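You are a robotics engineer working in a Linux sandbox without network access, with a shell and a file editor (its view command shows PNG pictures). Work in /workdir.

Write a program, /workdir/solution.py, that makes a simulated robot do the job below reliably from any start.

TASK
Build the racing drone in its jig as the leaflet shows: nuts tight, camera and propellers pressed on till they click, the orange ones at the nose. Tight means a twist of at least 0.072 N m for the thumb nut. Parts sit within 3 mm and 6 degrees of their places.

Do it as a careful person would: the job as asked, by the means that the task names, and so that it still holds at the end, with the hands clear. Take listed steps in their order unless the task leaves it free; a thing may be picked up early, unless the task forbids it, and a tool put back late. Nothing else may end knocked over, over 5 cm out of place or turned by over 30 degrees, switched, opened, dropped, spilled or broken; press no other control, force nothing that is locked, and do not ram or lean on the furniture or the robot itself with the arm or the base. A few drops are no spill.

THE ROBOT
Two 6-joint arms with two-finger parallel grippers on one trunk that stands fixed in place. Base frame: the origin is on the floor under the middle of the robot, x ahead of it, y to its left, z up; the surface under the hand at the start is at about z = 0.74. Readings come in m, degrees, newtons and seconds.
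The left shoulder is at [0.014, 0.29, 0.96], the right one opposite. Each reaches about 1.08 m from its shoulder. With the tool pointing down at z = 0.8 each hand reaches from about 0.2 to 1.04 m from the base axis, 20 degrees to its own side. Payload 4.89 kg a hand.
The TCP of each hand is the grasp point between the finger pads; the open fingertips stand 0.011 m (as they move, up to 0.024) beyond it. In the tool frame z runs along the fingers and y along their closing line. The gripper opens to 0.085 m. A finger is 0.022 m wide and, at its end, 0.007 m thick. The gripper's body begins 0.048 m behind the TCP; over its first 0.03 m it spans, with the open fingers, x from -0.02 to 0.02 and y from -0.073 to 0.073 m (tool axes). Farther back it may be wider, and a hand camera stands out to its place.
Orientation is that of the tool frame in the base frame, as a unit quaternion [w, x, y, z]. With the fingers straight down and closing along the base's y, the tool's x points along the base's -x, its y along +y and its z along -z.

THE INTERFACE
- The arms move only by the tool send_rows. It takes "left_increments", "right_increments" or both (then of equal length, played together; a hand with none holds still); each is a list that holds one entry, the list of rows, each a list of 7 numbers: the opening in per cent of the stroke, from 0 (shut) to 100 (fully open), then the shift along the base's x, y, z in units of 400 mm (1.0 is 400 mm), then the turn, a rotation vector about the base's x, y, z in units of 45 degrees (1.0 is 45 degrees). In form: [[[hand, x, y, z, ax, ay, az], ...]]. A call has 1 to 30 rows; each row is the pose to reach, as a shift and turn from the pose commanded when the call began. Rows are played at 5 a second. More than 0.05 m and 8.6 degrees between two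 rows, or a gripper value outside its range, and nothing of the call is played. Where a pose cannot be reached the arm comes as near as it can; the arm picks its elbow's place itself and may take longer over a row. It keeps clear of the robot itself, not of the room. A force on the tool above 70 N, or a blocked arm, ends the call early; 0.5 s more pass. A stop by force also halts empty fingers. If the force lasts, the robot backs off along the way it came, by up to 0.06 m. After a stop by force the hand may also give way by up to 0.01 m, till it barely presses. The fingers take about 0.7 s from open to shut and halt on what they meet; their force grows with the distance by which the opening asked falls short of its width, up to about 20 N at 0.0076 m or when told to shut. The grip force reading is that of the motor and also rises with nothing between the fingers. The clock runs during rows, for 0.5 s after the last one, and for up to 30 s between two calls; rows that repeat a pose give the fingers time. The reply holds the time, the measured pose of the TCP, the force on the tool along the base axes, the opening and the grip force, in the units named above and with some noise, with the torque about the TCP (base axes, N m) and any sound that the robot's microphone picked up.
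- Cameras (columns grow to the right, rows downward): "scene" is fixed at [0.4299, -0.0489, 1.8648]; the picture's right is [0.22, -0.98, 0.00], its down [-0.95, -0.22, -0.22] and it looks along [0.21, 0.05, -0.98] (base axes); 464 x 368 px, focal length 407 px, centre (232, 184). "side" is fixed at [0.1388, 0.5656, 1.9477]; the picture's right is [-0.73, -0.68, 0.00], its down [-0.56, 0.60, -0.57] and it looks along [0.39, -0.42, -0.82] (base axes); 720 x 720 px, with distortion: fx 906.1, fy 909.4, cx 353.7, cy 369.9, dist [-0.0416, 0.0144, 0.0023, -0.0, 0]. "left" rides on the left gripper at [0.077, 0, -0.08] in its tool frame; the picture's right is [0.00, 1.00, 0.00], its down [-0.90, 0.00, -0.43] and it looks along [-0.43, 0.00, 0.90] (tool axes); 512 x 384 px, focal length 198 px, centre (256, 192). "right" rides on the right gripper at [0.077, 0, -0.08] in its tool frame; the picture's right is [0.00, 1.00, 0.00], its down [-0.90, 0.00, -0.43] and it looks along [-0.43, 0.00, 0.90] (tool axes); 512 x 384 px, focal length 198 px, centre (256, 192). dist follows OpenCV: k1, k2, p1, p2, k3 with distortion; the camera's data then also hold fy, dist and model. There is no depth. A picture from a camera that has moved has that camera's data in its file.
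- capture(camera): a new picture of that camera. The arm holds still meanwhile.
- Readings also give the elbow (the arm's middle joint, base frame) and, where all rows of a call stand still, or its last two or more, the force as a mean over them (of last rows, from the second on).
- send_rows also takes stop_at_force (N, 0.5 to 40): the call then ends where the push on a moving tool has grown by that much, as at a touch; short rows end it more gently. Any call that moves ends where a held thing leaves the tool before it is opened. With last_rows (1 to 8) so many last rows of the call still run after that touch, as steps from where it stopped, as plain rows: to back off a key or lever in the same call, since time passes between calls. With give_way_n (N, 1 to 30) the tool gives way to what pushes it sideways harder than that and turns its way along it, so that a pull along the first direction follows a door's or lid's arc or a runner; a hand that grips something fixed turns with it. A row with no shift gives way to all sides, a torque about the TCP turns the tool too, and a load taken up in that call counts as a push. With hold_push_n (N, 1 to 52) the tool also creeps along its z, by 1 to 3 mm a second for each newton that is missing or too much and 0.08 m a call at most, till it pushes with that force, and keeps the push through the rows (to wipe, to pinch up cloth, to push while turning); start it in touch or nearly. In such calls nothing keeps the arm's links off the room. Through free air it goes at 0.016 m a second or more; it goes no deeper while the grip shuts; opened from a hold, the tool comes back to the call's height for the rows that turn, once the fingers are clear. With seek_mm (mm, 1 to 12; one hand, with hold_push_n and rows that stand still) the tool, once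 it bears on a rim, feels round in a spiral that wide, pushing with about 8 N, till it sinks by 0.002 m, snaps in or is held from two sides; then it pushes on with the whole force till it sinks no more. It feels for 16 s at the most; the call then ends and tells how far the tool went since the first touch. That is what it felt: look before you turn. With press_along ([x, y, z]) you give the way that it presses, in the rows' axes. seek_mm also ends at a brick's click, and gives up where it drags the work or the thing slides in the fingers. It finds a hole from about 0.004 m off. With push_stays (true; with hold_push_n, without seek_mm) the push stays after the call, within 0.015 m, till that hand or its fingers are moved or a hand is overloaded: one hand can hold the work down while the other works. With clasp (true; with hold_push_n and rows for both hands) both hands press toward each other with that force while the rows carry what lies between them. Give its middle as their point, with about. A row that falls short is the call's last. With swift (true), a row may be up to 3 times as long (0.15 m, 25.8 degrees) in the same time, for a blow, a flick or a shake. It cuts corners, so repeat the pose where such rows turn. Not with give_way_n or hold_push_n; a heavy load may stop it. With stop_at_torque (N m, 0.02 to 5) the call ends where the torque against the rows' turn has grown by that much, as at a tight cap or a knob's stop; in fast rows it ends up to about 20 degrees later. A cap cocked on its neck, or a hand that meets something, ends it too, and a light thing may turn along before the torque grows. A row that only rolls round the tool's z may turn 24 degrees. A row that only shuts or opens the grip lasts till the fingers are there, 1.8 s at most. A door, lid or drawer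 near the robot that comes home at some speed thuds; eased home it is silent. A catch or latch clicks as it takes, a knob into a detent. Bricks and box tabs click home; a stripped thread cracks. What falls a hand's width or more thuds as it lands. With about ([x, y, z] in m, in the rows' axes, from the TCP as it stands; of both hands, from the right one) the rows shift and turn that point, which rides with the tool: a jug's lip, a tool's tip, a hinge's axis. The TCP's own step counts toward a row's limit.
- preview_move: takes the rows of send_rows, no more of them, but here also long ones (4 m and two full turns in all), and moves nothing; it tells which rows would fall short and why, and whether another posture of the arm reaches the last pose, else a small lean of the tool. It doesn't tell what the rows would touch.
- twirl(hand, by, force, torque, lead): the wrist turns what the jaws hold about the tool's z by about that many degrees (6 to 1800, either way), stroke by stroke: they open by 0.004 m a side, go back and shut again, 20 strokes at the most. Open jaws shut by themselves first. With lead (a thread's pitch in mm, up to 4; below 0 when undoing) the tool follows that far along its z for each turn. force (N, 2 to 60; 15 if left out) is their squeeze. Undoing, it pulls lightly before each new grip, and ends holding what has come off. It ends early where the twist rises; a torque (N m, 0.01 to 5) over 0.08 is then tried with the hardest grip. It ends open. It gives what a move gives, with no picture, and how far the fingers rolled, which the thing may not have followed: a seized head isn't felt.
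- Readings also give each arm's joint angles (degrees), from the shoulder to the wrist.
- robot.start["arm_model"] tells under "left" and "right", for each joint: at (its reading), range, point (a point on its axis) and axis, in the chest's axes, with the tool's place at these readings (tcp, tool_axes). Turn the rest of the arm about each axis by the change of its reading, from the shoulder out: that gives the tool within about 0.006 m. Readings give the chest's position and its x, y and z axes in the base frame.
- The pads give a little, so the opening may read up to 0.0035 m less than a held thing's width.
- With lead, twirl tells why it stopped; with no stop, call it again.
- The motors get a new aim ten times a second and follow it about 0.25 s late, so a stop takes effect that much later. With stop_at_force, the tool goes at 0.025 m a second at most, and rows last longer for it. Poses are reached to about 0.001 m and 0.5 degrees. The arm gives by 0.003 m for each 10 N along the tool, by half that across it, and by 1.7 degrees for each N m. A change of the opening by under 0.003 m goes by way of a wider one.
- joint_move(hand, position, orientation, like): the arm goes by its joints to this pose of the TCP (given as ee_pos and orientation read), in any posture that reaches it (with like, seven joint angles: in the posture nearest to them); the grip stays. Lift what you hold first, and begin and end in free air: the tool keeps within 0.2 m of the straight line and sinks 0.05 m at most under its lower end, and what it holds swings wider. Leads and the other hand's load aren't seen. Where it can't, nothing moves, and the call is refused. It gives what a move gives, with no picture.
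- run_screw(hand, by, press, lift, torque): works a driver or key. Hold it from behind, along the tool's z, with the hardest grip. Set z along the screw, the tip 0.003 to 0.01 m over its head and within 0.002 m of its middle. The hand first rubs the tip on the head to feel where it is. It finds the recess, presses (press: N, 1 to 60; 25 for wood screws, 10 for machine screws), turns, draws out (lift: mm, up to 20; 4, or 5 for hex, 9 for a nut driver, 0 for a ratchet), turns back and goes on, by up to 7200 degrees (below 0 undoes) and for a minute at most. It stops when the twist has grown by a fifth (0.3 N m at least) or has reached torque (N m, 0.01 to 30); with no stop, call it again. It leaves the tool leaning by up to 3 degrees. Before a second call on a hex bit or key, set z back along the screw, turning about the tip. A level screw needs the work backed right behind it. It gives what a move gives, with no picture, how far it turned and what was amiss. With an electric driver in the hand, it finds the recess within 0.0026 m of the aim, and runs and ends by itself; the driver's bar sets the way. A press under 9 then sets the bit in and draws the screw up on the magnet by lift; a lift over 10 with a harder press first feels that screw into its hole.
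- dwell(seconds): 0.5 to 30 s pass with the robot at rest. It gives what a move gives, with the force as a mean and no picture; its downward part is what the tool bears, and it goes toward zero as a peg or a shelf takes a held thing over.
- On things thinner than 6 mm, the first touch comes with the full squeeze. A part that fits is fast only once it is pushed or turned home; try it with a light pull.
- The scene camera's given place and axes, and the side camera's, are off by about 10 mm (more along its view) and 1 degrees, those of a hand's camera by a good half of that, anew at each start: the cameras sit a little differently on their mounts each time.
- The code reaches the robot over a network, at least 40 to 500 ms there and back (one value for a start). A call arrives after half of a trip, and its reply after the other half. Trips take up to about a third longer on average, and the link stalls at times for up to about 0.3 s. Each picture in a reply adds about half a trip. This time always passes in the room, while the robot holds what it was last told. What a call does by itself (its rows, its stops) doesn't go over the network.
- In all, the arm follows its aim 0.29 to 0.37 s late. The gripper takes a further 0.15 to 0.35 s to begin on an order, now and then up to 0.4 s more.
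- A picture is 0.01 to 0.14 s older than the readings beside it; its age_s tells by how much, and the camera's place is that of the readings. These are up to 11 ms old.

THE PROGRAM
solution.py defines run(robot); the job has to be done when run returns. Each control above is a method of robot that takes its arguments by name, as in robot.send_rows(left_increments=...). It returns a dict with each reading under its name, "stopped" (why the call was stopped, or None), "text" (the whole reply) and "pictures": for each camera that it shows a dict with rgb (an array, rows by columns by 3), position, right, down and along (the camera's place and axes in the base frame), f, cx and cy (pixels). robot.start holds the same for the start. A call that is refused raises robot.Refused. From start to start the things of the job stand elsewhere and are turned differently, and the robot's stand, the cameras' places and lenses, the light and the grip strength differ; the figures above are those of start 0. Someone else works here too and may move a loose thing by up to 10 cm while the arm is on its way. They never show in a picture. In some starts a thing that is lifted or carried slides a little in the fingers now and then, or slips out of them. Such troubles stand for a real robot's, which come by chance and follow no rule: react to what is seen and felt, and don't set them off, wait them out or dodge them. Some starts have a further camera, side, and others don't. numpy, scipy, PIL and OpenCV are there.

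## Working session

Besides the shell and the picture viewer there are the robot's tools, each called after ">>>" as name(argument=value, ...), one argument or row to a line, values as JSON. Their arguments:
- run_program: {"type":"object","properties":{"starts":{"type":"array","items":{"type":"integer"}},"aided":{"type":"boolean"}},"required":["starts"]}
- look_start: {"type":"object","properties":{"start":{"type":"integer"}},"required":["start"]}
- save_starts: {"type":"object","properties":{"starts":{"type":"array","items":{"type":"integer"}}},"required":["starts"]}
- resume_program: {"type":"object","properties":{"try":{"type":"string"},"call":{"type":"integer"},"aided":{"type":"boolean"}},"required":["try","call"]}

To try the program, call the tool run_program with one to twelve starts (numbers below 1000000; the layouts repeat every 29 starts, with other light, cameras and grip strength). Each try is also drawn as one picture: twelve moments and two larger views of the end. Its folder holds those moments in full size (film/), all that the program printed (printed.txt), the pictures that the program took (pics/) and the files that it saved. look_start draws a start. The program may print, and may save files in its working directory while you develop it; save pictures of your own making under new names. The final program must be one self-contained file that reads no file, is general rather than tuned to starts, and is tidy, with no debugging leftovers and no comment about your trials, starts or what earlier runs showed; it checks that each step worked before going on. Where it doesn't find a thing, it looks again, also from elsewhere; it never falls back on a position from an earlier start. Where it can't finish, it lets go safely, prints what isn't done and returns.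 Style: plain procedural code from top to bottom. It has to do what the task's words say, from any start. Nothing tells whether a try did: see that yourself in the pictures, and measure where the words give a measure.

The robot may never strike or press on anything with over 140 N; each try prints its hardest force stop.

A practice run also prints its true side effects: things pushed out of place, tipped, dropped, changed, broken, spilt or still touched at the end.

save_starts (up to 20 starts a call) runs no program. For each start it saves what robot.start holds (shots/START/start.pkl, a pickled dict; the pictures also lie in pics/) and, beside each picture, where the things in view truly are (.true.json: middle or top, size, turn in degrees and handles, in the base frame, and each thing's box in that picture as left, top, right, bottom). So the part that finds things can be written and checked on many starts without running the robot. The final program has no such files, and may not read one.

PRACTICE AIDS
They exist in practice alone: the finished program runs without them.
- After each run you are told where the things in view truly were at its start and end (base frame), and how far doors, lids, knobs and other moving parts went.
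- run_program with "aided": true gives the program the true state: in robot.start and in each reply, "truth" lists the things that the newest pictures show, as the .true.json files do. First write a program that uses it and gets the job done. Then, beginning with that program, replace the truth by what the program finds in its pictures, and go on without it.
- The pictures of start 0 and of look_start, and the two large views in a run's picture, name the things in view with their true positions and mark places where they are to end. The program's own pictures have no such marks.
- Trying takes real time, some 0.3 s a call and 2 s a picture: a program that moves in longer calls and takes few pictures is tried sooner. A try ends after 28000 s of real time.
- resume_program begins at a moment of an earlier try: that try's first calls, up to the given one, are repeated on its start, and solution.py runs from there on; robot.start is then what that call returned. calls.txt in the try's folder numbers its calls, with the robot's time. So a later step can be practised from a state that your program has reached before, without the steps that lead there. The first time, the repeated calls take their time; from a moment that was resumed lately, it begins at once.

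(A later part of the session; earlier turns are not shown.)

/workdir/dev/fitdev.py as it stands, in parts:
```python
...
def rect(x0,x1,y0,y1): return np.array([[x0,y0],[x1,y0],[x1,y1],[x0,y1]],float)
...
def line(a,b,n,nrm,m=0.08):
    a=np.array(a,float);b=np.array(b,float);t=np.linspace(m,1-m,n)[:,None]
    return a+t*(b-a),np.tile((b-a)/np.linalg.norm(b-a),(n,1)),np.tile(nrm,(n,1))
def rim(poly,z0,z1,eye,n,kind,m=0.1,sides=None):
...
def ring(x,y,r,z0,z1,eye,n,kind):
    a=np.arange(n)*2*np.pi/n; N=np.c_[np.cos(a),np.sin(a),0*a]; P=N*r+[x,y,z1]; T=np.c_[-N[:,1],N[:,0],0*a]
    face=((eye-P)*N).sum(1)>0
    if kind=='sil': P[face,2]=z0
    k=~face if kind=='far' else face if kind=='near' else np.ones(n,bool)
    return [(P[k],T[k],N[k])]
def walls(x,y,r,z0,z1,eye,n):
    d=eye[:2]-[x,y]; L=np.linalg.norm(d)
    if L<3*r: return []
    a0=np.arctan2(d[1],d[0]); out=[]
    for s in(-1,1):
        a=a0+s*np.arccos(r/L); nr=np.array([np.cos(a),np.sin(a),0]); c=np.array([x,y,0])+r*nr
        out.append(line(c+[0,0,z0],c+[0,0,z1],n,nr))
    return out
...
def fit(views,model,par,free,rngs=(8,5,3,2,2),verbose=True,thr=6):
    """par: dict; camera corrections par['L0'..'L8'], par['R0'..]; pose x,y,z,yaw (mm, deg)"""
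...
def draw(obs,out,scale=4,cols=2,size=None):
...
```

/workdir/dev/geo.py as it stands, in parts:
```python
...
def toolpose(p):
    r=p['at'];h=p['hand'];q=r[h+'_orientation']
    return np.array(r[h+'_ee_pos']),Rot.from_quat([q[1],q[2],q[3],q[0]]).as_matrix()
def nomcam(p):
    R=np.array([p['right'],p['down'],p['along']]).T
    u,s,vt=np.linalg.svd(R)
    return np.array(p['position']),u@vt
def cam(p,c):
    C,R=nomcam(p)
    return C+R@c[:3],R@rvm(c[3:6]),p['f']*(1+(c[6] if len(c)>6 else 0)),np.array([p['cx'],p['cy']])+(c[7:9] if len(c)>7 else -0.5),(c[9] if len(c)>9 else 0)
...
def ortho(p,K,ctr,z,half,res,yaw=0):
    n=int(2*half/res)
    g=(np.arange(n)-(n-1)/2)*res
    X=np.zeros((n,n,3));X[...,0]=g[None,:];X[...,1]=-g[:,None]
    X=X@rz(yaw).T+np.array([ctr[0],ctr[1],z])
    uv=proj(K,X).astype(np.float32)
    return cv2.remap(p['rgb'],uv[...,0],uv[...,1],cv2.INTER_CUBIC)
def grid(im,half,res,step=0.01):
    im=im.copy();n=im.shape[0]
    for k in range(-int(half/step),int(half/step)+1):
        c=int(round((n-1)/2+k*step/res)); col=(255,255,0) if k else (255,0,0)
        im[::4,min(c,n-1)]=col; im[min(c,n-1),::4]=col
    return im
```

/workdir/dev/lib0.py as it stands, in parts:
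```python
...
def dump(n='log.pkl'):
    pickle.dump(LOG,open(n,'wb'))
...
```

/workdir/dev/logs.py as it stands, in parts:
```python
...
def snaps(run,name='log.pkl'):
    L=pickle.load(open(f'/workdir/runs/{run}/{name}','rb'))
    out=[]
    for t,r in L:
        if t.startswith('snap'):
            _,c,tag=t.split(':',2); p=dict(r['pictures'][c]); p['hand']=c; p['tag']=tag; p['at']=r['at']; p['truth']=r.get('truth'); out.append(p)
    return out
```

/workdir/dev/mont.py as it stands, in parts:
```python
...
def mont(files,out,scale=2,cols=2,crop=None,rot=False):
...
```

```bash
cd /workdir/dev; cat > cal5.py <<'E'
from fitdev import *; from logs import *
import pickle,geo
a_=np.radians(25.453); A=np.array([[0,-np.cos(a_),-np.sin(a_)],[1,0,0],[0,-np.sin(a_),np.cos(a_)]])
def unbias(P,verbose=False):
    for h in ('left','right'):
        V=[p for p in P if p['hand']==h]
        if not V: continue
        d=np.array([nomcam(p)[0]-toolpose(p)[0]-toolpose(p)[1]@[0.077,0,-0.08] for p in V])
        rb=np.array([Rot.from_matrix(nomcam(p)[1]@(toolpose(p)[1]@A).T).as_rotvec(degrees=True) for p in V])
        rt=np.array([Rot.from_matrix((toolpose(p)[1]@A).T@nomcam(p)[1]).as_rotvec(degrees=True) for p in V])
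        if verbose: print(h,d.mean(0)*1000,d.std(0)*1000,'base',rb.mean(0),rb.std(0),'tool',rt.mean(0),rt.std(0))
        B=Rot.from_rotvec(-rb.mean(0),degrees=True).as_matrix()
        for p in V:
            p['position']=p['position']-d.mean(0)
            for k in('right','down','along'): p[k]=B@p[k]
def mj(q,eye):
    a=q['a']; return [('r',rim(rect(-a,a,-a,a),0,6.7,eye,20,'far',0.2)),
      ('o',rim(rect(q['sx']-q['s'],q['sx']+q['s'],-q['s'],q['s']),0,q['sz'],eye,6,'far'))],[]
if __name__=='__main__':
    P=snaps('005_start0'); unbias(P,True)
    par=pickle.load(open('/workdir/tmp/par1.pkl','rb')); par['z']=740
    for hs in ('L','R','LR'):
        V=[p for p in P if p['tag']=='jig' and p['hand'][0] in hs.lower()]
        par2,obs=fit(V,mj,par,['x','y','z','yaw','a','sx','s','sz']+[h+str(i) for h in hs for i in range(6)],(5,3,2,2,2))
    pickle.dump((P,par2),open('/workdir/tmp/cal5.pkl','wb'))
E
python3 cal5.py; cat > v1.py <<'E'
from fitdev import *; import pickle; from mont import mont
P,par=pickle.load(open('/workdir/tmp/cal5.pkl','rb'))
def KK(p,q):
    h=p['hand'][0].upper(); c=np.array([q.get(h+str(i),0.) for i in range(10)])
    return cam(p,np.r_[c[:3]/1000,np.radians(c[3:6]),c[6]/100,c[7:9]-0.5,c[9]/100])
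def ov(i,ctr,z,half,yaw=0,n=900,step=0.01):
    res=2*half/n; return grid(ortho(P[i],KK(P[i],par),ctr,z,half,res,yaw),half,res,step)[:,:,::-1]
if __name__=='__main__':
    mont([ov(i,(par['x']/1000,par['y']/1000),0.762,0.075,par['yaw']) for i in (7,10)],'/workdir/tmp/a.png',1,2)
E
python3 v1.py
```

```text
left [ 0.421 -0.524 -0.121] [0.152 0.176 0.166] base [ 0.086  0.049 -0.051] [0.048 0.044 0.045] tool [ 0.002 -0.016  0.055] [0.066 0.08  0.069]
right [0.439 0.699 0.541] [0.166 0.138 0.181] base [ 0.108  0.028 -0.039] [0.048 0.046 0.05 ] tool [-0.002  0.018  0.072] [0.077 0.068 0.07 ]
x=766.86(0.03) y=-30.07(0.03) z=740.16(0.09) yaw=-0.13(0.04) a=107.83(0.09) sx=-50.63(0.07) s=12.79(0.06) sz=31.49(0.17) L0=0.12(0.11) L1=-3.37(0.10) L2=9.47(0.17) L3=-0.57(0.02) L4=-0.66(0.03) L5=0.10(0.04)
{'o': (138, 0.01, 0.18), 'r': (709, -0.01, 0.08)}
[0.05, 0.05, 0.17, 0.09, 0.15, 0.11, 0.16, 0.06, 0.14, 0.09, 0.06]
x=766.81(0.02) y=-30.04(0.02) z=740.18(0.08) yaw=-0.03(0.04) a=107.50(0.08) sx=-50.79(0.06) s=12.58(0.04) sz=31.49(0.14) R0=0.06(0.08) R1=5.15(0.11) R2=2.40(0.16) R3=-0.20(0.02) R4=-0.13(0.02) R5=-0.05(0.03)
{'o': (192, -0.01, 0.11), 'r': (860, -0.0, 0.07)}
[0.08, 0.06, 0.08, 0.07, 0.09, 0.08, 0.11, 0.04, 0.06, 0.11, 0.09, 0.06, 0.1]
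x=766.85(0.02) y=-30.05(0.02) z=740.16(0.06) yaw=-0.07(0.03) a=107.69(0.06) sx=-50.80(0.04) s=12.61(0.03) sz=31.63(0.11) L0=0.02(0.10) L1=-3.51(0.09) L2=9.69(0.11) L3=-0.59(0.02) L4=-0.64(0.02) L5=0.07(0.03) R0=0.10(0.08) R1=5.37(0.09) R2=2.09(0.12) R3=-0.17(0.02) R4=-0.14(0.02) R5=-0.02(0.03)
{'o': (330, -0.01, 0.16), 'r': (1569, -0.0, 0.08)}
[0.09, 0.05, 0.08, 0.06, 0.06, 0.08, 0.12, 0.04, 0.06, 0.11, 0.12, 0.09, 0.1, 0.06, 0.04, 0.14, 0.12, 0.16, 0.1, 0.18, 0.08, 0.14, 0.1, 0.09]
```

View /workdir/tmp/a.png

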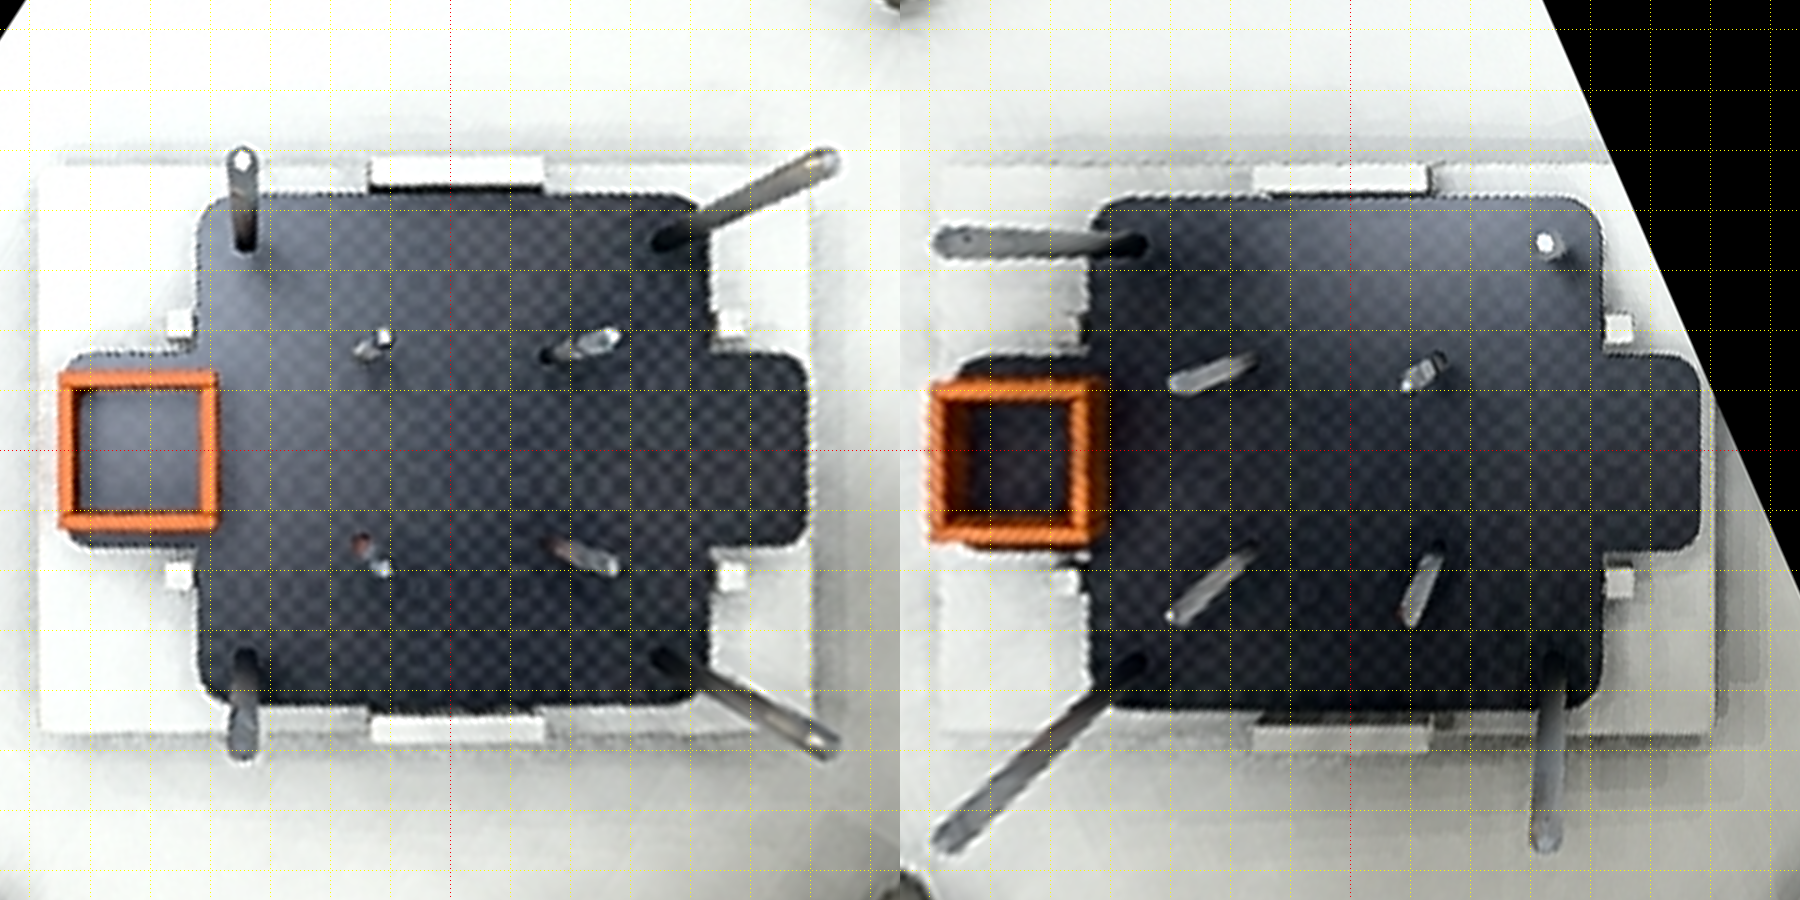

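```bash
cd /workdir/dev; cat > f_base.py <<'E'
from v1 import *
V=[p for p in P if p['tag']=='jig']
C4=[(1,1),(-1,1),(-1,-1),(1,-1)]
def mb(q,eye):
    b=q['b'];t=q['t'];bz=q['bz'];E=[]
    def far(a,c,nr,n=4):
        return [] if (eye[:2]-a)@np.array(nr[:2])>0 else [line([*a,bz],[*c,bz],n,nr)]
    e=[]
    for sx,sy in C4:
        e+=far((sx*17,sy*b),(sx*33,sy*b),[0,sy,0]); e+=far((sx*b,sy*25),(sx*b,sy*35),[sx,0,0],3)
    E.append(('k:b',e))
    e=far((t,-10),(t,10),[1,0,0],5)
    for sy in(-1,1): e+=far((49,sy*q['tw']),(54,sy*q['tw']),[0,sy,0],2)
    E.append(('k:t',e))
    E.append(('o',rim(rect(q['sx']-q['s'],q['sx']+q['s'],-q['s'],q['s']),0,q['sz'],eye,6,'far')))
    E.append(('a:out',sum([walls(sx*q['o'],sy*q['o'],q['ro'],bz+10,66,eye,8) for sx,sy in C4],[])))
    E.append(('v:in',sum([walls(sx*q['i'],sy*q['i'],q['ri'],bz+10,44,eye,4) for sx,sy in C4],[])))
    E.append(('a:otip',sum([ring(sx*q['o'],sy*q['o'],q['ro']*0.85,0,q['oz'],eye,8,'far') for sx,sy in C4],[])))
    E.append(('v:itip',sum([ring(sx*q['i'],sy*q['i'],q['ri']*0.85,0,q['iz'],eye,8,'far') for sx,sy in C4],[])))
    return E,[]
q=dict(par,b=42,t=59,tw=16,bz=23,o=34.5,i=15.25,ro=2,ri=1.5,oz=72,iz=48)
q,obs=fit(V,mb,q,['x','y','yaw','b','t','tw','bz','sx','s','sz','o','i','ro','ri','oz','iz'],(4,3,3,2,2,1.5,1.5))
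draw([obs[i] for i in (1,2,6,7,8,10,19,21)],'/workdir/tmp/a.png',cols=4,size=480)
def mp(q,eye):
    return [('v',sum([ring(sx*q['p'],sy*q['p'],q['pr'],0,q['pz'],eye,24,'near') for sx,sy in C4],[])),('k',sum([walls(sx*q['p'],sy*q['p'],q['pr'],10,20,eye,4) for sx,sy in C4],[]))],[]
q,obs=fit(V,mp,dict(par,p=92,pr=11,pz=23),['p','pr','pz'],(4,3,3,2,2,1.5,1.5))
E
python3 f_base.py
```

```text
x=766.95(0.01) y=-30.09(0.01) yaw=-0.08(0.01) b=42.03(0.02) t=58.00(0.04) tw=15.90(0.05) bz=24.33(0.06) sx=-50.90(0.03) s=12.61(0.03) sz=31.61(0.10) o=34.09(0.01) i=15.31(0.01) ro=1.88(0.01) ri=1.50(0.01) oz=72.20(0.05) iz=54.25(0.06)
{'a:otip': (365, -0.02, 0.31), 'a:out': (1437, 0.04, 0.22), 'k:b': (533, 0.01, 0.16), 'k:t': (167, 0.01, 0.14), 'o': (330, -0.01, 0.16), 'v:in': (684, -0.01, 0.21), 'v:itip': (357, 0.07, 0.25)}
[0.12, 0.13, 0.26, 0.18, 0.16, 0.18, 0.17, 0.13, 0.13, 0.26, 0.18, 0.17, 0.16, 0.27, 0.22, 0.25, 0.24, 0.27, 0.18, 0.34, 0.25, 0.27, 0.21, 0.26]
p=88.59(0.01) pr=10.98(0.01) pz=24.18(0.04)
{'k': (458, -0.18, 0.24), 'v': (804, 0.09, 0.22)}
[0.23, 0.18, 0.2, 0.18, 0.2, 0.37, 0.21, 0.18, 0.15, 0.2, 0.26, 0.23, 0.18, 0.36, 0.2, 0.36, 0.24, 0.26, 0.21, 0.15, 0.25, 0.27, 0.24, 0.28]
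```

View /workdir/tmp/a.png

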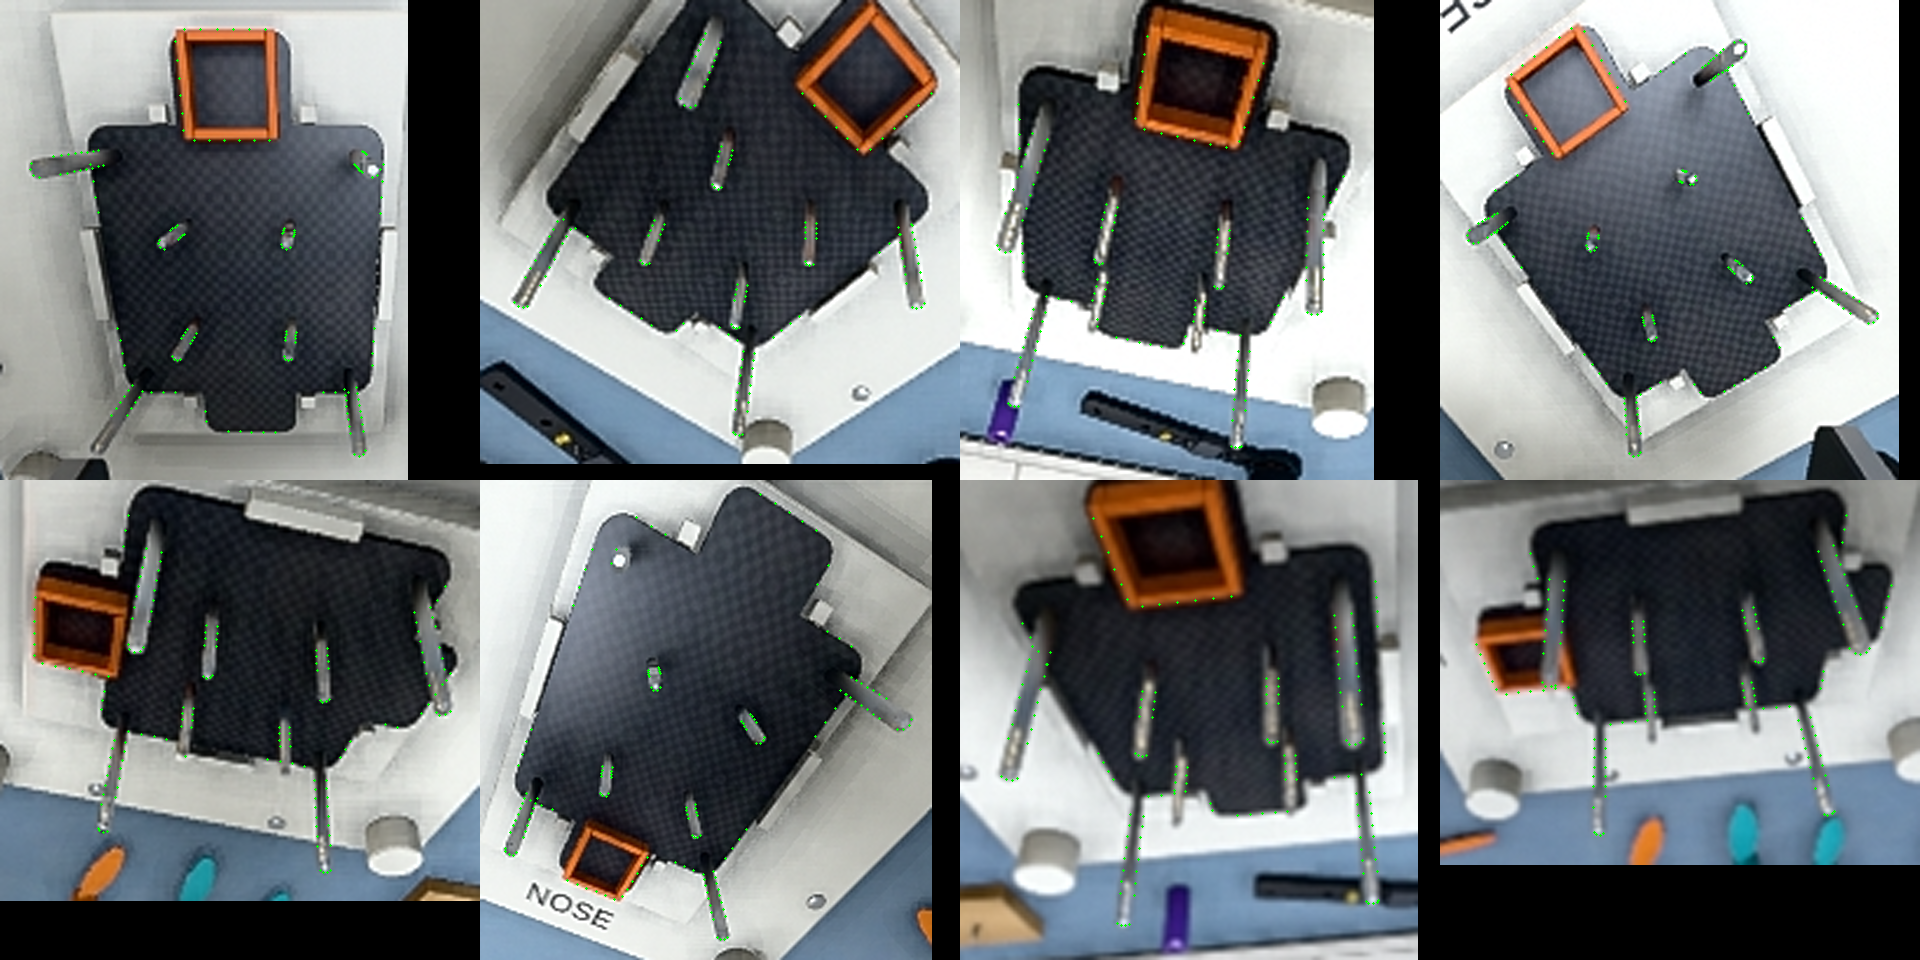

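```bash
cd /workdir/dev; cat > v2.py <<'E'
from v1 import *
def ov2(i,ctr,z,half,yaw,n,step=0.01): return ov(i,ctr,z,half,yaw,n,step)
a=[ov2(i,(0.541,0.053),0.745,0.07,119,980)[300:680] for i in (44,47,48,46)]
b=[ov2(49,(0.595,0.331),0.746,0.035,-158,490),ov2(53,(0.595,0.331),0.746,0.035,-158,490),ov2(54,(0.749,0.29),0.745,0.025,-82,490),ov2(58,(0.749,0.29),0.745,0.025,-82,490)]
c=[ov2(29,(0.642,-0.458),0.7425,0.055,137,490),ov2(30,(0.642,-0.458),0.7425,0.055,137,490),ov2(17,(0.599,-0.194),0.745,0.07,-166,980)[245:735]]
cv2.imwrite('/workdir/tmp/a.png',np.vstack([np.hstack(a[:2]),np.hstack(a[2:]),np.hstack(b),np.hstack(c)]))
E
python3 v2.py
```

```text
(no output)
```

View /workdir/tmp/a.png

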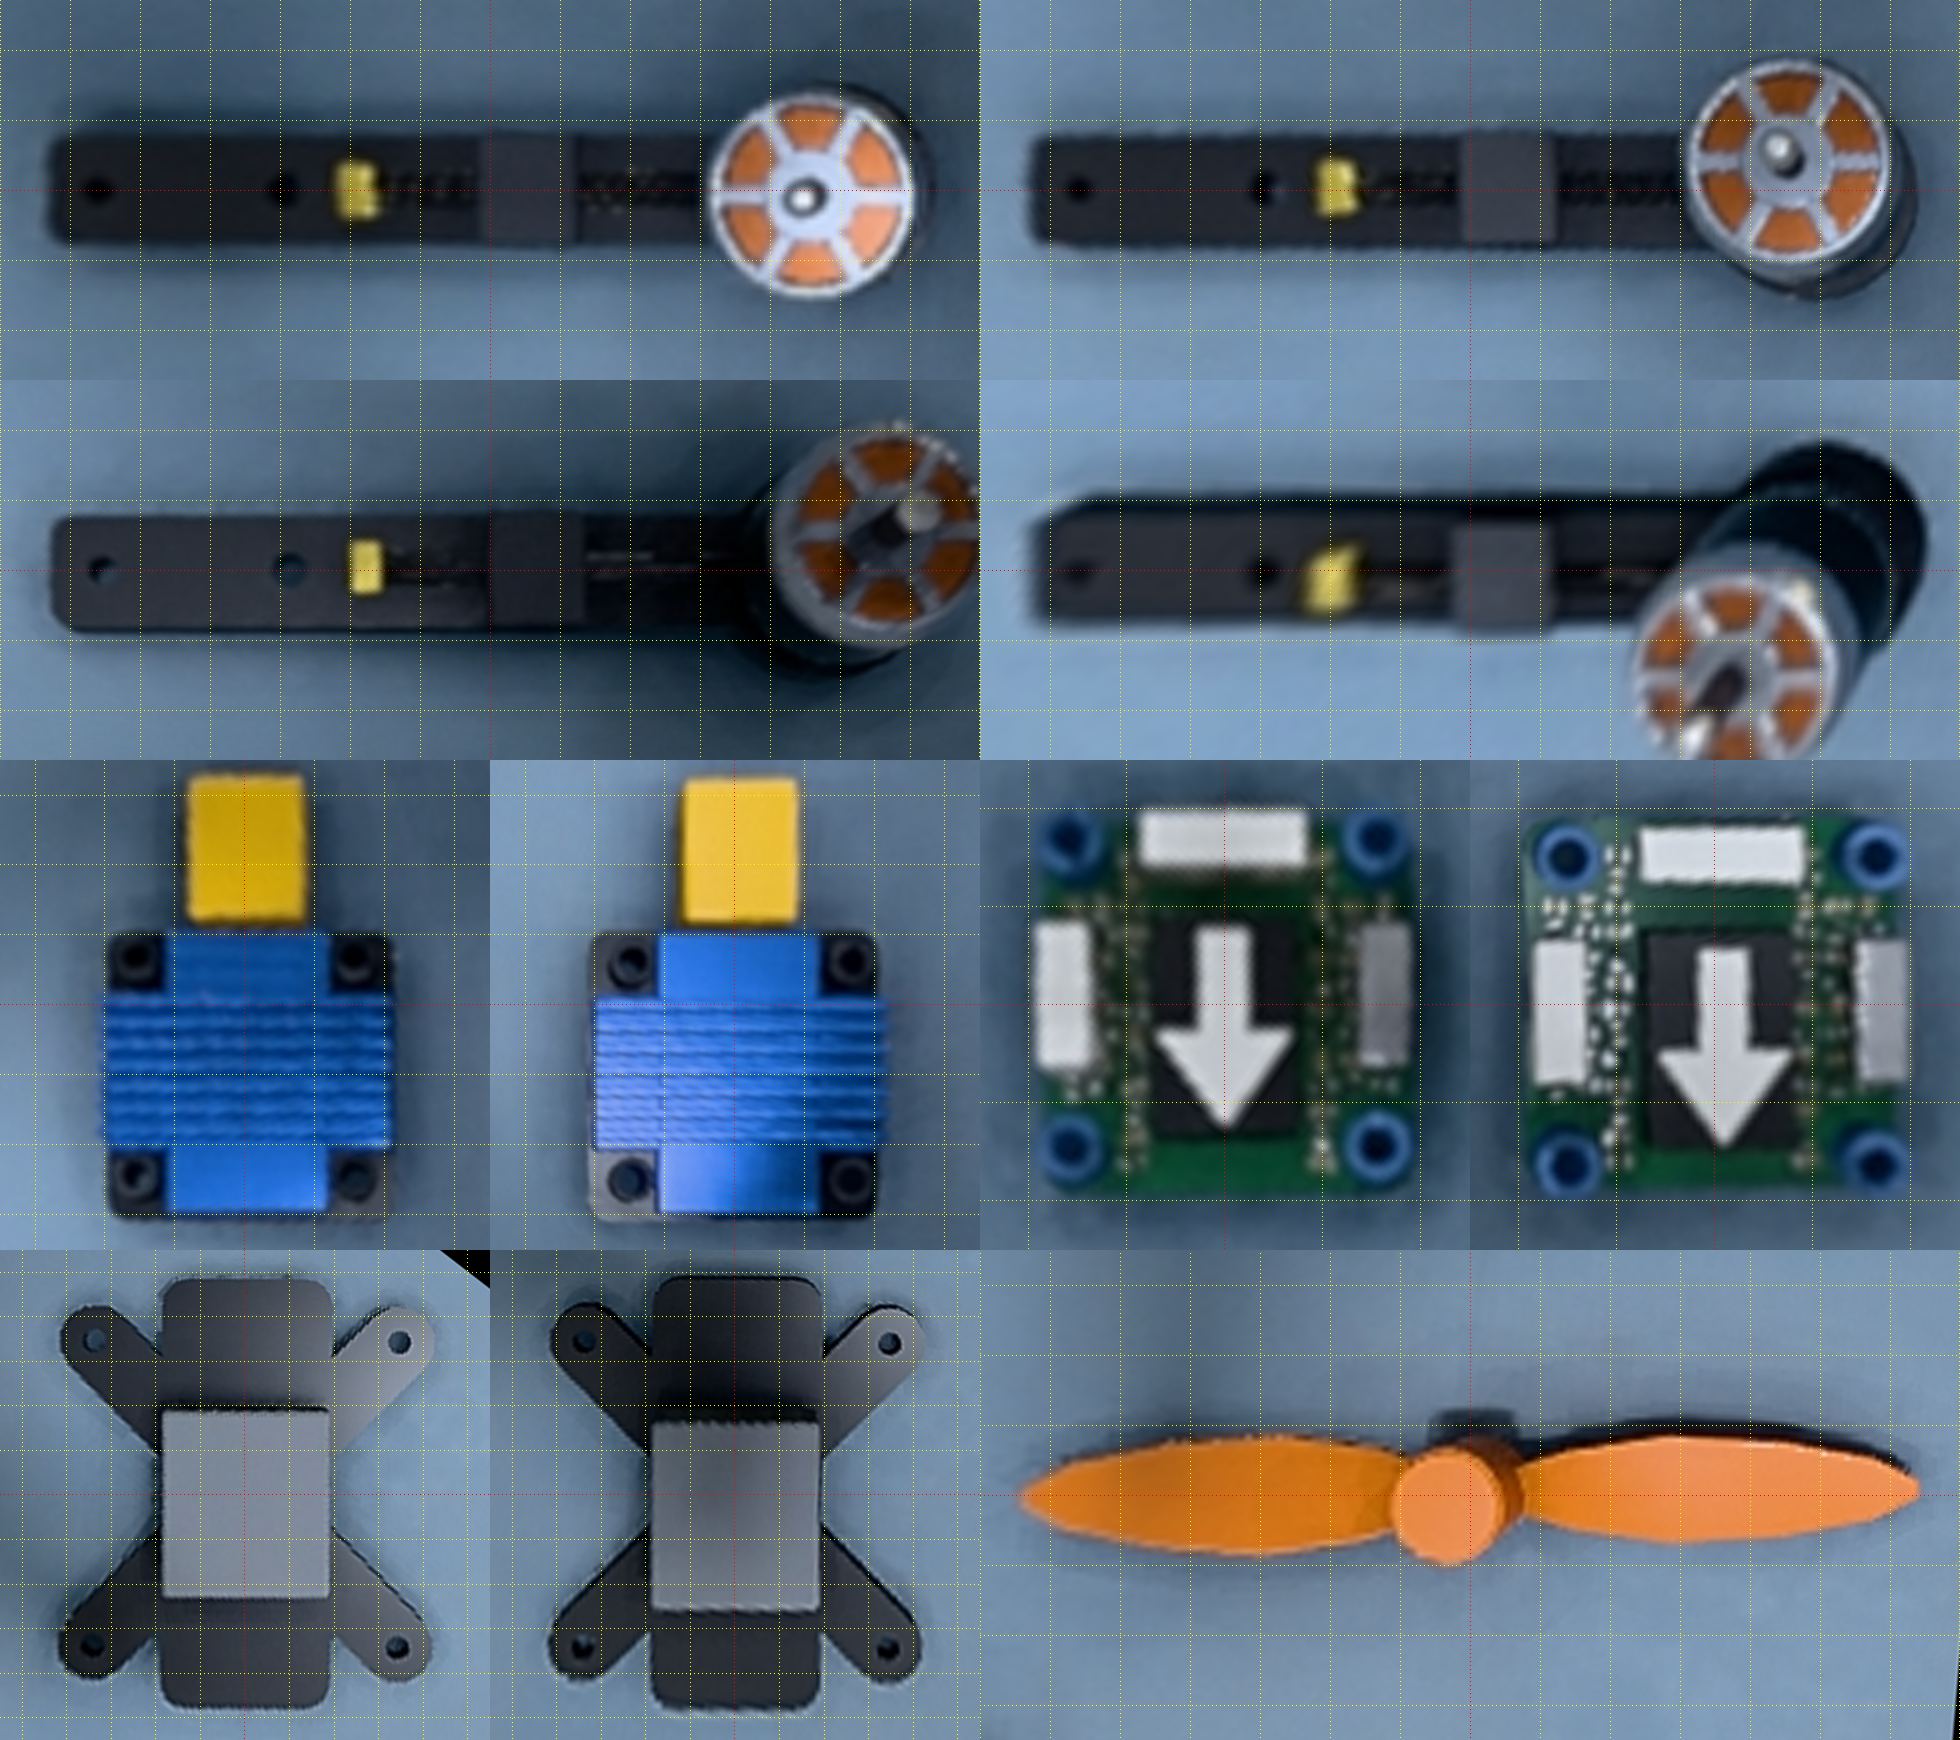

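```bash
cd /workdir/dev; cat > v3.py <<'E'
from fitdev import *; import pickle,json; from mont import mont
def K0(p):
    C,R=nomcam(p); return C,R,p['f'],np.array([p['cx'],p['cy']])-0.5
ims=[]
for s in (0,1,2,3,5,9):
    d=pickle.load(open(f'../shots/{s}/start.pkl','rb')); p=d['pictures']['scene']
    im=grid(ortho(p,K0(p),(0.7,0.0),0.74,0.8,0.0025,-90),0.8,0.0025,0.1)[70:570,:,::-1].copy(); cv2.putText(im,str(s),(5,20),0,0.7,(0,0,255),2); ims.append(im)
mont(ims,'../tmp/a.png',1,3)
L=pickle.load(open('../runs/005_start0/log.pkl','rb'))
for t,r in L:
    if r.get('stopped'): print(r['text'])
E
python3 v3.py
```

```text
clock: 107.1
left_ee_pos: [0.5007, 0.4496, 1.0498]
left_orientation: [0.0, 0.0, 1.0, 0.0]
left_wrist_force: [-0.4, 0.4, 0.3]
left_torque: [0.01, 0.02, -0.01]
left_finger_gap: 0.085
left_finger_force: 0.0
left_joint angles: [-21.5, -8.3, 0.0, 111.3, 103.1, 90.0, -21.5]
left_elbow: [0.0101, 0.3925, 1.382]
right_ee_pos: [0.6587, -0.4688, 0.8278]
right_orientation: [0.207, -0.279, 0.937, 0.045]
right_wrist_force: [0.0, 0.2, -0.5]
right_torque: [0.0, 0.0, 0.03]
right_finger_gap: 0.0853
right_finger_force: 0.0
right_joint angles: [-25.7, 25.3, 0.0, 119.8, 159.8, 70.3, -56.3]
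right_elbow: [0.2251, -0.4932, 1.3457]
right joints allow a turn about the tool's z of: [230.0, -120.0]
the right forearm leant on something, up to 18 N
chest position: [-0.0001, 0.0, 0.9599]
chest axes: [[1.0, -0.0001, 0.0], [0.0001, 1.0, -0.0001], [0.0, 0.0001, 1.0]]
stops so far: 1
stopped in row 6 (right hand): the arm was blocked; the commanded pose is now the measured one
```

View /workdir/tmp/a.png

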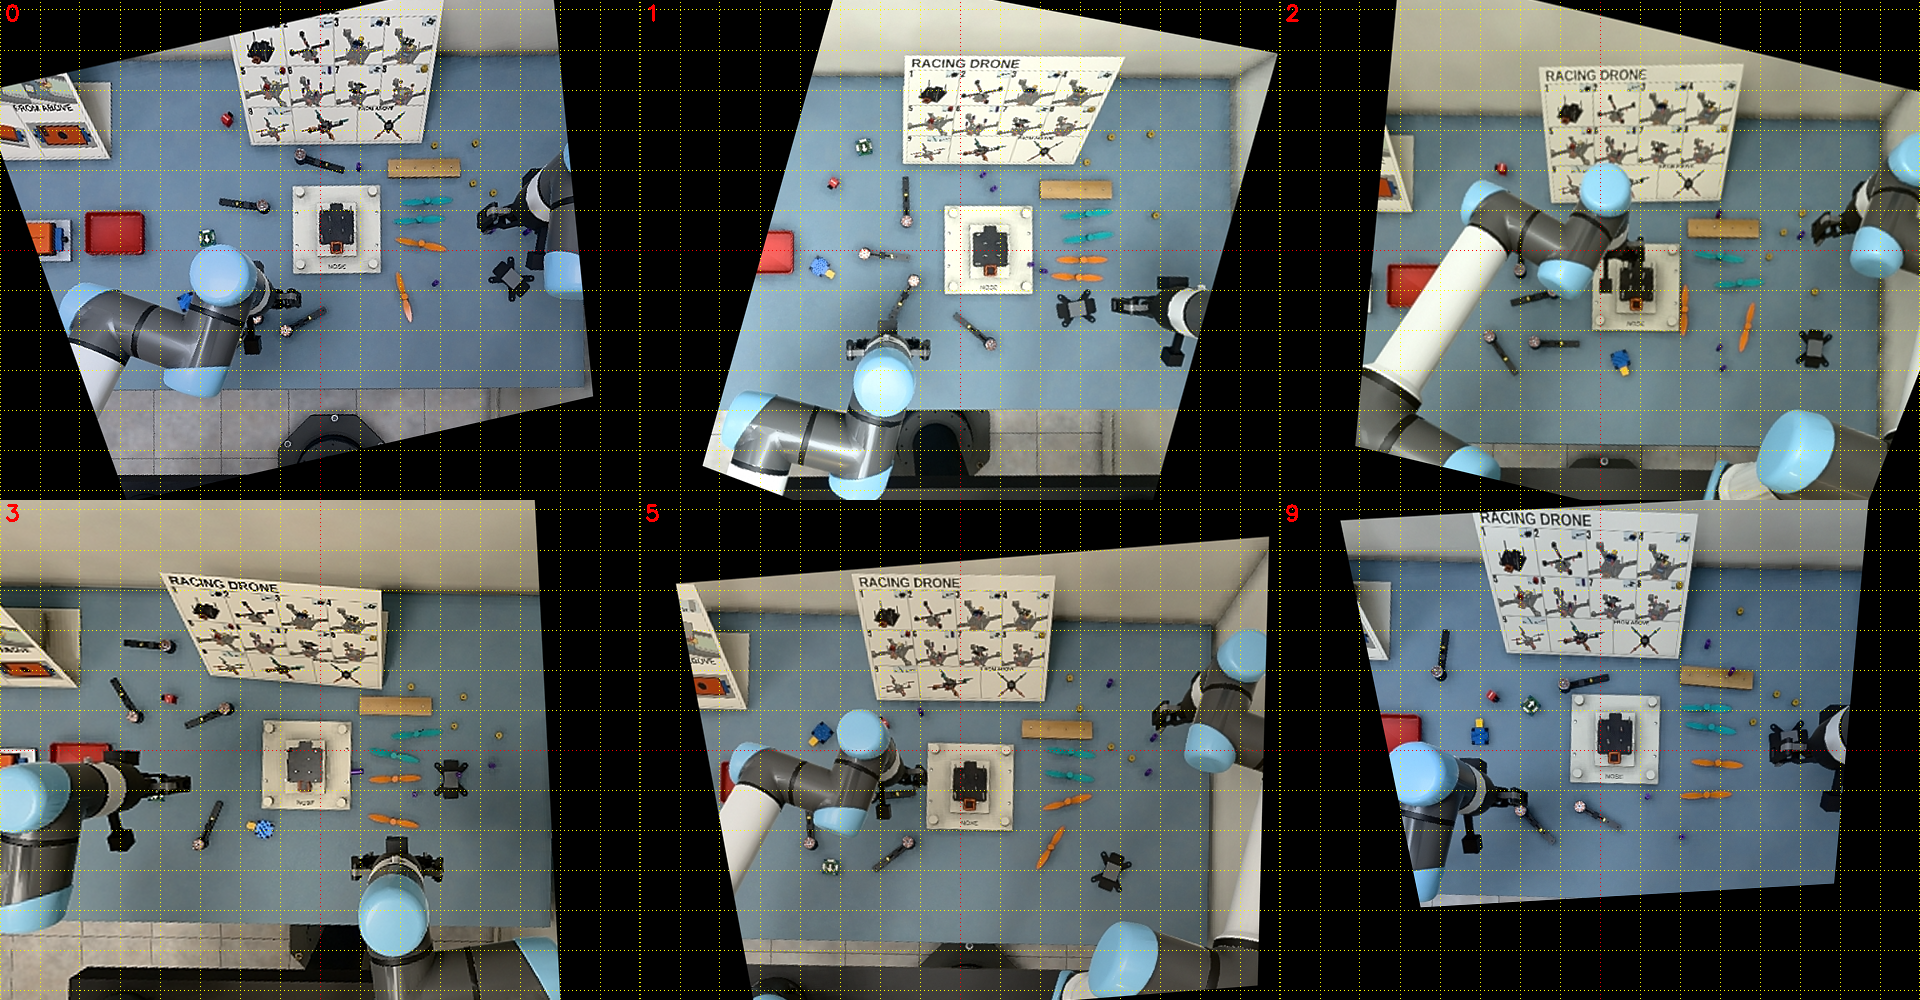

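```bash
mkdir -p /workdir/src; cd /workdir/src; cat > a_base.py <<'E'
"""Builds the racing drone in its jig. Lengths are in mm and angles in degrees; poses are 4 x 4 matrices."""
import cv2
import numpy as np
from scipy.ndimage import map_coordinates
from scipy.spatial.transform import Rotation

HANDS = ("left", "right")
CORNERS = ((1, 1), (-1, 1), (-1, -1), (1, -1))
W = {}  # all that is known of the robot and the bench


# ---------------------------------------------------------------- poses

def pose(place=(0, 0, 0), turn=(0, 0, 0)):
    """The pose at a place, turned by a rotation vector."""
    result = np.eye(4)
    result[:3, :3] = Rotation.from_rotvec(turn, degrees=True).as_matrix()
    result[:3, 3] = place
    return result


def flat(x, y, z, yaw=0.0):
    return pose((x, y, z), (0, 0, yaw))


def inverse(frame):
    return np.linalg.inv(frame)


def apply(frame, points):
    return np.asarray(points, float) @ frame[:3, :3].T + frame[:3, 3]


def turn_of(frame):
    return Rotation.from_matrix(frame[:3, :3]).as_rotvec(degrees=True)


def yaw_of(frame):
    return np.degrees(np.arctan2(frame[1, 0] - frame[0, 1], frame[0, 0] + frame[1, 1]))


def raised(frame, height):
    return pose((0, 0, height)) @ frame


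def length(vector):
    return np.linalg.norm(vector, axis=-1)


def unit(vector):
    return vector / (length(vector)[..., None] + 1e-12)


def wrapped(angle):
    return (angle + 180) % 360 - 180


def apart(first, second):
    """The distance and the angle between two poses."""
    return length(first[:3, 3] - second[:3, 3]), length(turn_of(first @ inverse(second)))


DOWN = pose(turn=(0, 180, 0))
LENS = pose((77, 0, -80), (0, -25.45, 0)) @ flat(0, 0, 0, 90)


def hand_pose(place, yaw=0.0, lean=(0, 0)):
    """The tool pointing down with its camera behind it as seen along yaw, then leant about the base's x and y."""
    return pose(place, (lean[0], lean[1], 0)) @ flat(0, 0, 0, yaw) @ DOWN


def yaw_and_lean(tool):
    axis = np.cross((0, 0, -1), tool[:3, 2])
    lean = unit(axis) * np.degrees(np.arctan2(length(axis), -tool[2, 2]))
    return yaw_of(pose(turn=-lean) @ tool @ DOWN), lean[:2]


def reach_of_tips(gap):
    """How far the fingertips stand beyond the TCP at an opening."""
    return np.sqrt(57.5 ** 2 - (gap / 2 - 5.5) ** 2) - 33.0


# ---------------------------------------------------------------- the arms

UPPER_ARM, FOREARM, WRIST_OFFSET, WRIST_LINK, HAND_LENGTH = 425.0, 392.0, 134.0, 100.0, 242.0


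def posture(hand, tool):
    """How the arm stands with its tool at a pose: spare reach, two joint angles and balls that enclose its links."""
    mirror = np.array([1, -1 if hand == "left" else 1, 1])
    root = W["root"][hand] * mirror
    tip, ahead, fingers = tool[:3, 3] * mirror, -tool[:3, 0] * mirror, tool[:3, 2] * mirror
    wrist = tip - HAND_LENGTH * fingers
    out = wrist - root
    pan = np.arctan2(out[1], out[0]) - np.arcsin(min(1.0, WRIST_OFFSET / length(out[:2])))
    along, inward = np.array([np.cos(pan), np.sin(pan), 0]), np.array([-np.sin(pan), np.cos(pan), 0])
    link = unit(np.cross(fingers, inward))
    knuckle = wrist - WRIST_LINK * link
    run, rise = (knuckle - root) @ along, knuckle[2] - root[2]
    span = np.hypot(run, rise)
    bend = np.arccos(np.clip((span ** 2 - UPPER_ARM ** 2 - FOREARM ** 2) / (2 * UPPER_ARM * FOREARM), -1, 1))
    lift = np.arctan2(run, rise) - np.arctan2(FOREARM * np.sin(bend), UPPER_ARM + FOREARM * np.cos(bend))
    elbow = root + UPPER_ARM * (np.sin(lift) * along + np.array([0, 0, np.cos(lift)]))
    roll = np.arctan2(np.cross(link, ahead) @ fingers, link @ ahead)
    balls = np.array([elbow - 5 * inward, knuckle - 147 * inward, knuckle - 10 * link, wrist - 20 * fingers,
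                      wrist + 80 * fingers]) * mirror
    return {"spare": UPPER_ARM + FOREARM - span, "pan": np.degrees(pan), "roll": np.degrees(roll),
            "balls": balls, "radii": np.array([58, 45, 45, 45, 45])}


def unwound_yaw(hand, tool):
    """The tool's yaw, counted so that the last joint gets from one such yaw to any other within its range."""
    stance = posture(hand, tool)
    near = (stance["pan"] - stance["roll"]) * (-1 if hand == "left" else 1)
    return near + wrapped(yaw_and_lean(tool)[0] - near)


def note(reply):
    """Takes in the readings of a reply."""
    W["reply"] = reply
    for hand in HANDS:
        w, x, y, z = reply[hand + "_orientation"]
        turn = Rotation.from_quat([x, y, z, w]).as_rotvec(degrees=True)
        W["tool"][hand] = pose(1000 * np.array(reply[hand + "_ee_pos"]), turn)
        W["gap"][hand] = 1000 * reply[hand + "_finger_gap"]
        W["force"][hand] = np.array(reply[hand + "_wrist_force"])
    return reply


def play(hand, path, gap=None, **options):
    """Moves the tool through the poses of a path, a row each, until something stops it."""
    if gap is not None:
        W["grip"][hand] = float(np.clip(gap / 0.85, 0, 100))
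    for first in range(0, len(path), 22):
        part, start = path[first:first + 22], W["aim"][hand]
        rows = [[W["grip"][hand], *((goal[:3, 3] - start[:3, 3]) / 400).tolist(),
                 *(turn_of(goal @ inverse(start)) / 45).tolist()] for goal in part]
        reply = note(W["robot"].send_rows(**{hand + "_increments": [rows]}, **options))
        W["aim"][hand] = part[-1]
        distance, angle = apart(part[-1], W["tool"][hand])
        settled = first + 22 >= len(path)
        if reply["stopped"] or "hold_push_n" in options or (settled and (distance > 8 or angle > 3)):
            W["aim"][hand] = W["tool"][hand]
            break
    return reply


def line(hand, start, goal, step=40.0):
    """The poses on the straight way from one pose to another."""
    yaws = unwound_yaw(hand, start), unwound_yaw(hand, goal)
    leans = yaw_and_lean(start)[1], yaw_and_lean(goal)[1]
    turning = np.hypot(yaws[1] - yaws[0], length(leans[1] - leans[0]))
    count = int(np.ceil(max(apart(start, goal)[0] / step, turning / 7.5, 1)))
    return [hand_pose(start[:3, 3] * (1 - t) + goal[:3, 3] * t, yaws[0] * (1 - t) + yaws[1] * t,
                      leans[0] * (1 - t) + leans[1] * t) for t in np.arange(1, count + 1) / count]


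def glide(hand, *goals, gap=None, step=40.0, rest=2, **options):
    """Moves straight from goal to goal and rests at the last one for some rows."""
    path = [W["aim"][hand]]
    for goal in goals:
        path += line(hand, path[-1], goal, step)
    return play(hand, path[1:] + [path[-1]] * rest, gap, **options)


def begin(robot):
    W.clear()
    W.update(robot=robot, tool={}, gap={}, force={}, mount={hand: np.eye(4) for hand in HANDS},
             slips={hand: [] for hand in HANDS})
    start = note(robot.start)
    W["aim"] = dict(W["tool"])
    W["grip"] = {hand: min(100.0, W["gap"][hand] / 0.85) for hand in HANDS}
    W["root"] = {hand: 1000 * (np.array(start["arm_model"][hand]["point"][0]) + start["chest position"])
                 for hand in HANDS}


# ---------------------------------------------------------------- pictures

def look(hand):
    """A new picture from a hand's camera."""
    shot = W["robot"].capture(camera=hand)["pictures"][hand]
    turn = Rotation.from_matrix(np.array([shot["right"], shot["down"], shot["along"]]).T).as_rotvec(degrees=True)
    given = pose(1000 * np.array(shot["position"]), turn)
    read = W["tool"][hand] @ LENS
    W["slips"][hand].append(np.r_[given[:3, 3] - read[:3, 3], turn_of(given @ inverse(read))])
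    return {"hand": hand, "given": given, "gap": W["gap"][hand], "rgb": shot["rgb"], "f": shot["f"],
            "centre": np.array([shot["cx"], shot["cy"]]) - 0.5, "channels": {}}


def tool_at(picture):
    """Where the tool stood for a picture. The camera's data are finer than the readings but have a steady offset."""
    offset = np.mean(W["slips"][picture["hand"]], axis=0)
    lens = pose(turn=-offset[3:]) @ picture["given"]
    lens[:3, 3] = picture["given"][:3, 3] - offset[:3]
    return lens @ inverse(LENS)


def lens_at(picture):
    return tool_at(picture) @ LENS @ W["mount"][picture["hand"]]


def view_of(target, yaw, distance, pitch=0.0):
    """The tool pose whose camera has a target at a distance, in the free part of its picture."""
    tool = flat(0, 0, 0, yaw) @ pose(turn=(0, -pitch, 0)) @ DOWN
    return pose(target - apply(tool, LENS[:3, 3] + distance * np.array([-0.2, 0, 0.98]))) @ tool
E
cat > z_log.py <<'E'


# ---- development only
import pickle as _pk, time as _tm, traceback as _tb, sys as _sys
np.set_printoptions(suppress=True, linewidth=170, precision=2)
LOG = []
class _Spy:
    def __init__(s, robot):
        s._r = robot; s.start = robot.start; s.Refused = robot.Refused; LOG.append(("start", {}, robot.start))
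    def __getattr__(s, name):
        def call(**kw):
            try:
                r = getattr(s._r, name)(**kw)
            except s.Refused as e:
                LOG.append((name, kw, {"refused": str(e)})); raise
            LOG.append((name, kw, r)); return r
        return call
def tag(t): LOG.append(("tag", {}, t))
def extra(r): return [l for l in r["text"].split("\n") if not l.startswith(("left_", "right_", "chest", "clock", "stops so")) and "joints allow" not in l]
def say(hand, t=""):
    r = W["reply"]; e = W["tool"][hand][:3, 3] - W["aim"][hand][:3, 3]
    print(f"#{sum(l[0] not in ('tag','start') for l in LOG)} t={r['clock']} {t}: at", W["tool"][hand][:3, 3], "err", e, turn_of(W["tool"][hand] @ inverse(W["aim"][hand])), "F", W["force"][hand], "M", r[hand + "_torque"], "gap", round(W["gap"][hand], 1), r[hand + "_finger_force"], *extra(r))
_run = run
def run(robot):
    t = _tm.time(); out = _sys.stdout; _sys.stdout = open("out.txt", "w", buffering=1)
    try:
        _run(_Spy(robot))
    except Exception:
        _tb.print_exc(file=_sys.stdout); _tb.print_exc(limit=-2, file=out)
    finally:
        _sys.stdout.close(); _sys.stdout = out
        _pk.dump(LOG, open("log.pkl", "wb")); print("real", round(_tm.time() - t), "cpu", round(_tm.process_time()), "".join(open("out.txt").readlines()[-1:])[:300])
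E
cat > x1.py <<'E'
def run(robot):
    begin(robot)
    for hand,y in (("left",250),("right",-250)):
        for x,pitch in ((500,0),(690,0),(860,12)):
            glide(hand,hand_pose((x,y,1010),0,(0,-pitch))); say(hand,"survey"); tag("survey"); look(hand)
            st=posture(hand,W["tool"][hand]); print(st["pan"],st["roll"],st["spare"],W["reply"][hand+"_joint angles"],st["balls"][0],W["reply"][hand+"_elbow"])
        glide(hand,hand_pose((480,y*1.3,1010),0))
    h="right"
    T=hand_pose((400,-100,860),30)
    glide(h,T,rest=0); say(h,"rest0")
    for i in range(5): note(robot.dwell(seconds=0.5)); say(h,"dwell")
    for d in ((1,0,0),(0,1,0),(0,0,1),(0.3,0,0),(0,-0.3,0),(0.3,0,0),(0,-0.3,0),(-5,0,0),(0,5,0)):
        glide(h,pose(d)@W["aim"][h],rest=1); say(h,f"step{d}")
    for gap in (0,16,42):
        glide(h,hand_pose((400,-100,740+reach_of_tips(gap)+6),30),gap=gap,rest=4); say(h,"above"); tag("gap"); look(h)
        glide(h,raised(W["aim"][h],-12),step=1,rest=0,stop_at_force=4); say(h,"touch"); print(740+reach_of_tips(gap))
        note(robot.dwell(seconds=0.5)); say(h,"dwell")
        glide(h,raised(W["aim"][h],-1),rest=3); say(h,"down1")
        glide(h,raised(W["aim"][h],-1),rest=3); say(h,"down2")
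        glide(h,raised(W["aim"][h],20),rest=3); say(h,"up")
E
cat > ../mk.sh <<'E'
#!/bin/bash
cd /workdir/src; cat "$@" > ../solution.py; python3 -m py_compile ../solution.py
E
chmod +x ../mk.sh; ../mk.sh a_base.py x1.py z_log.py
```

```text
(no output)
```

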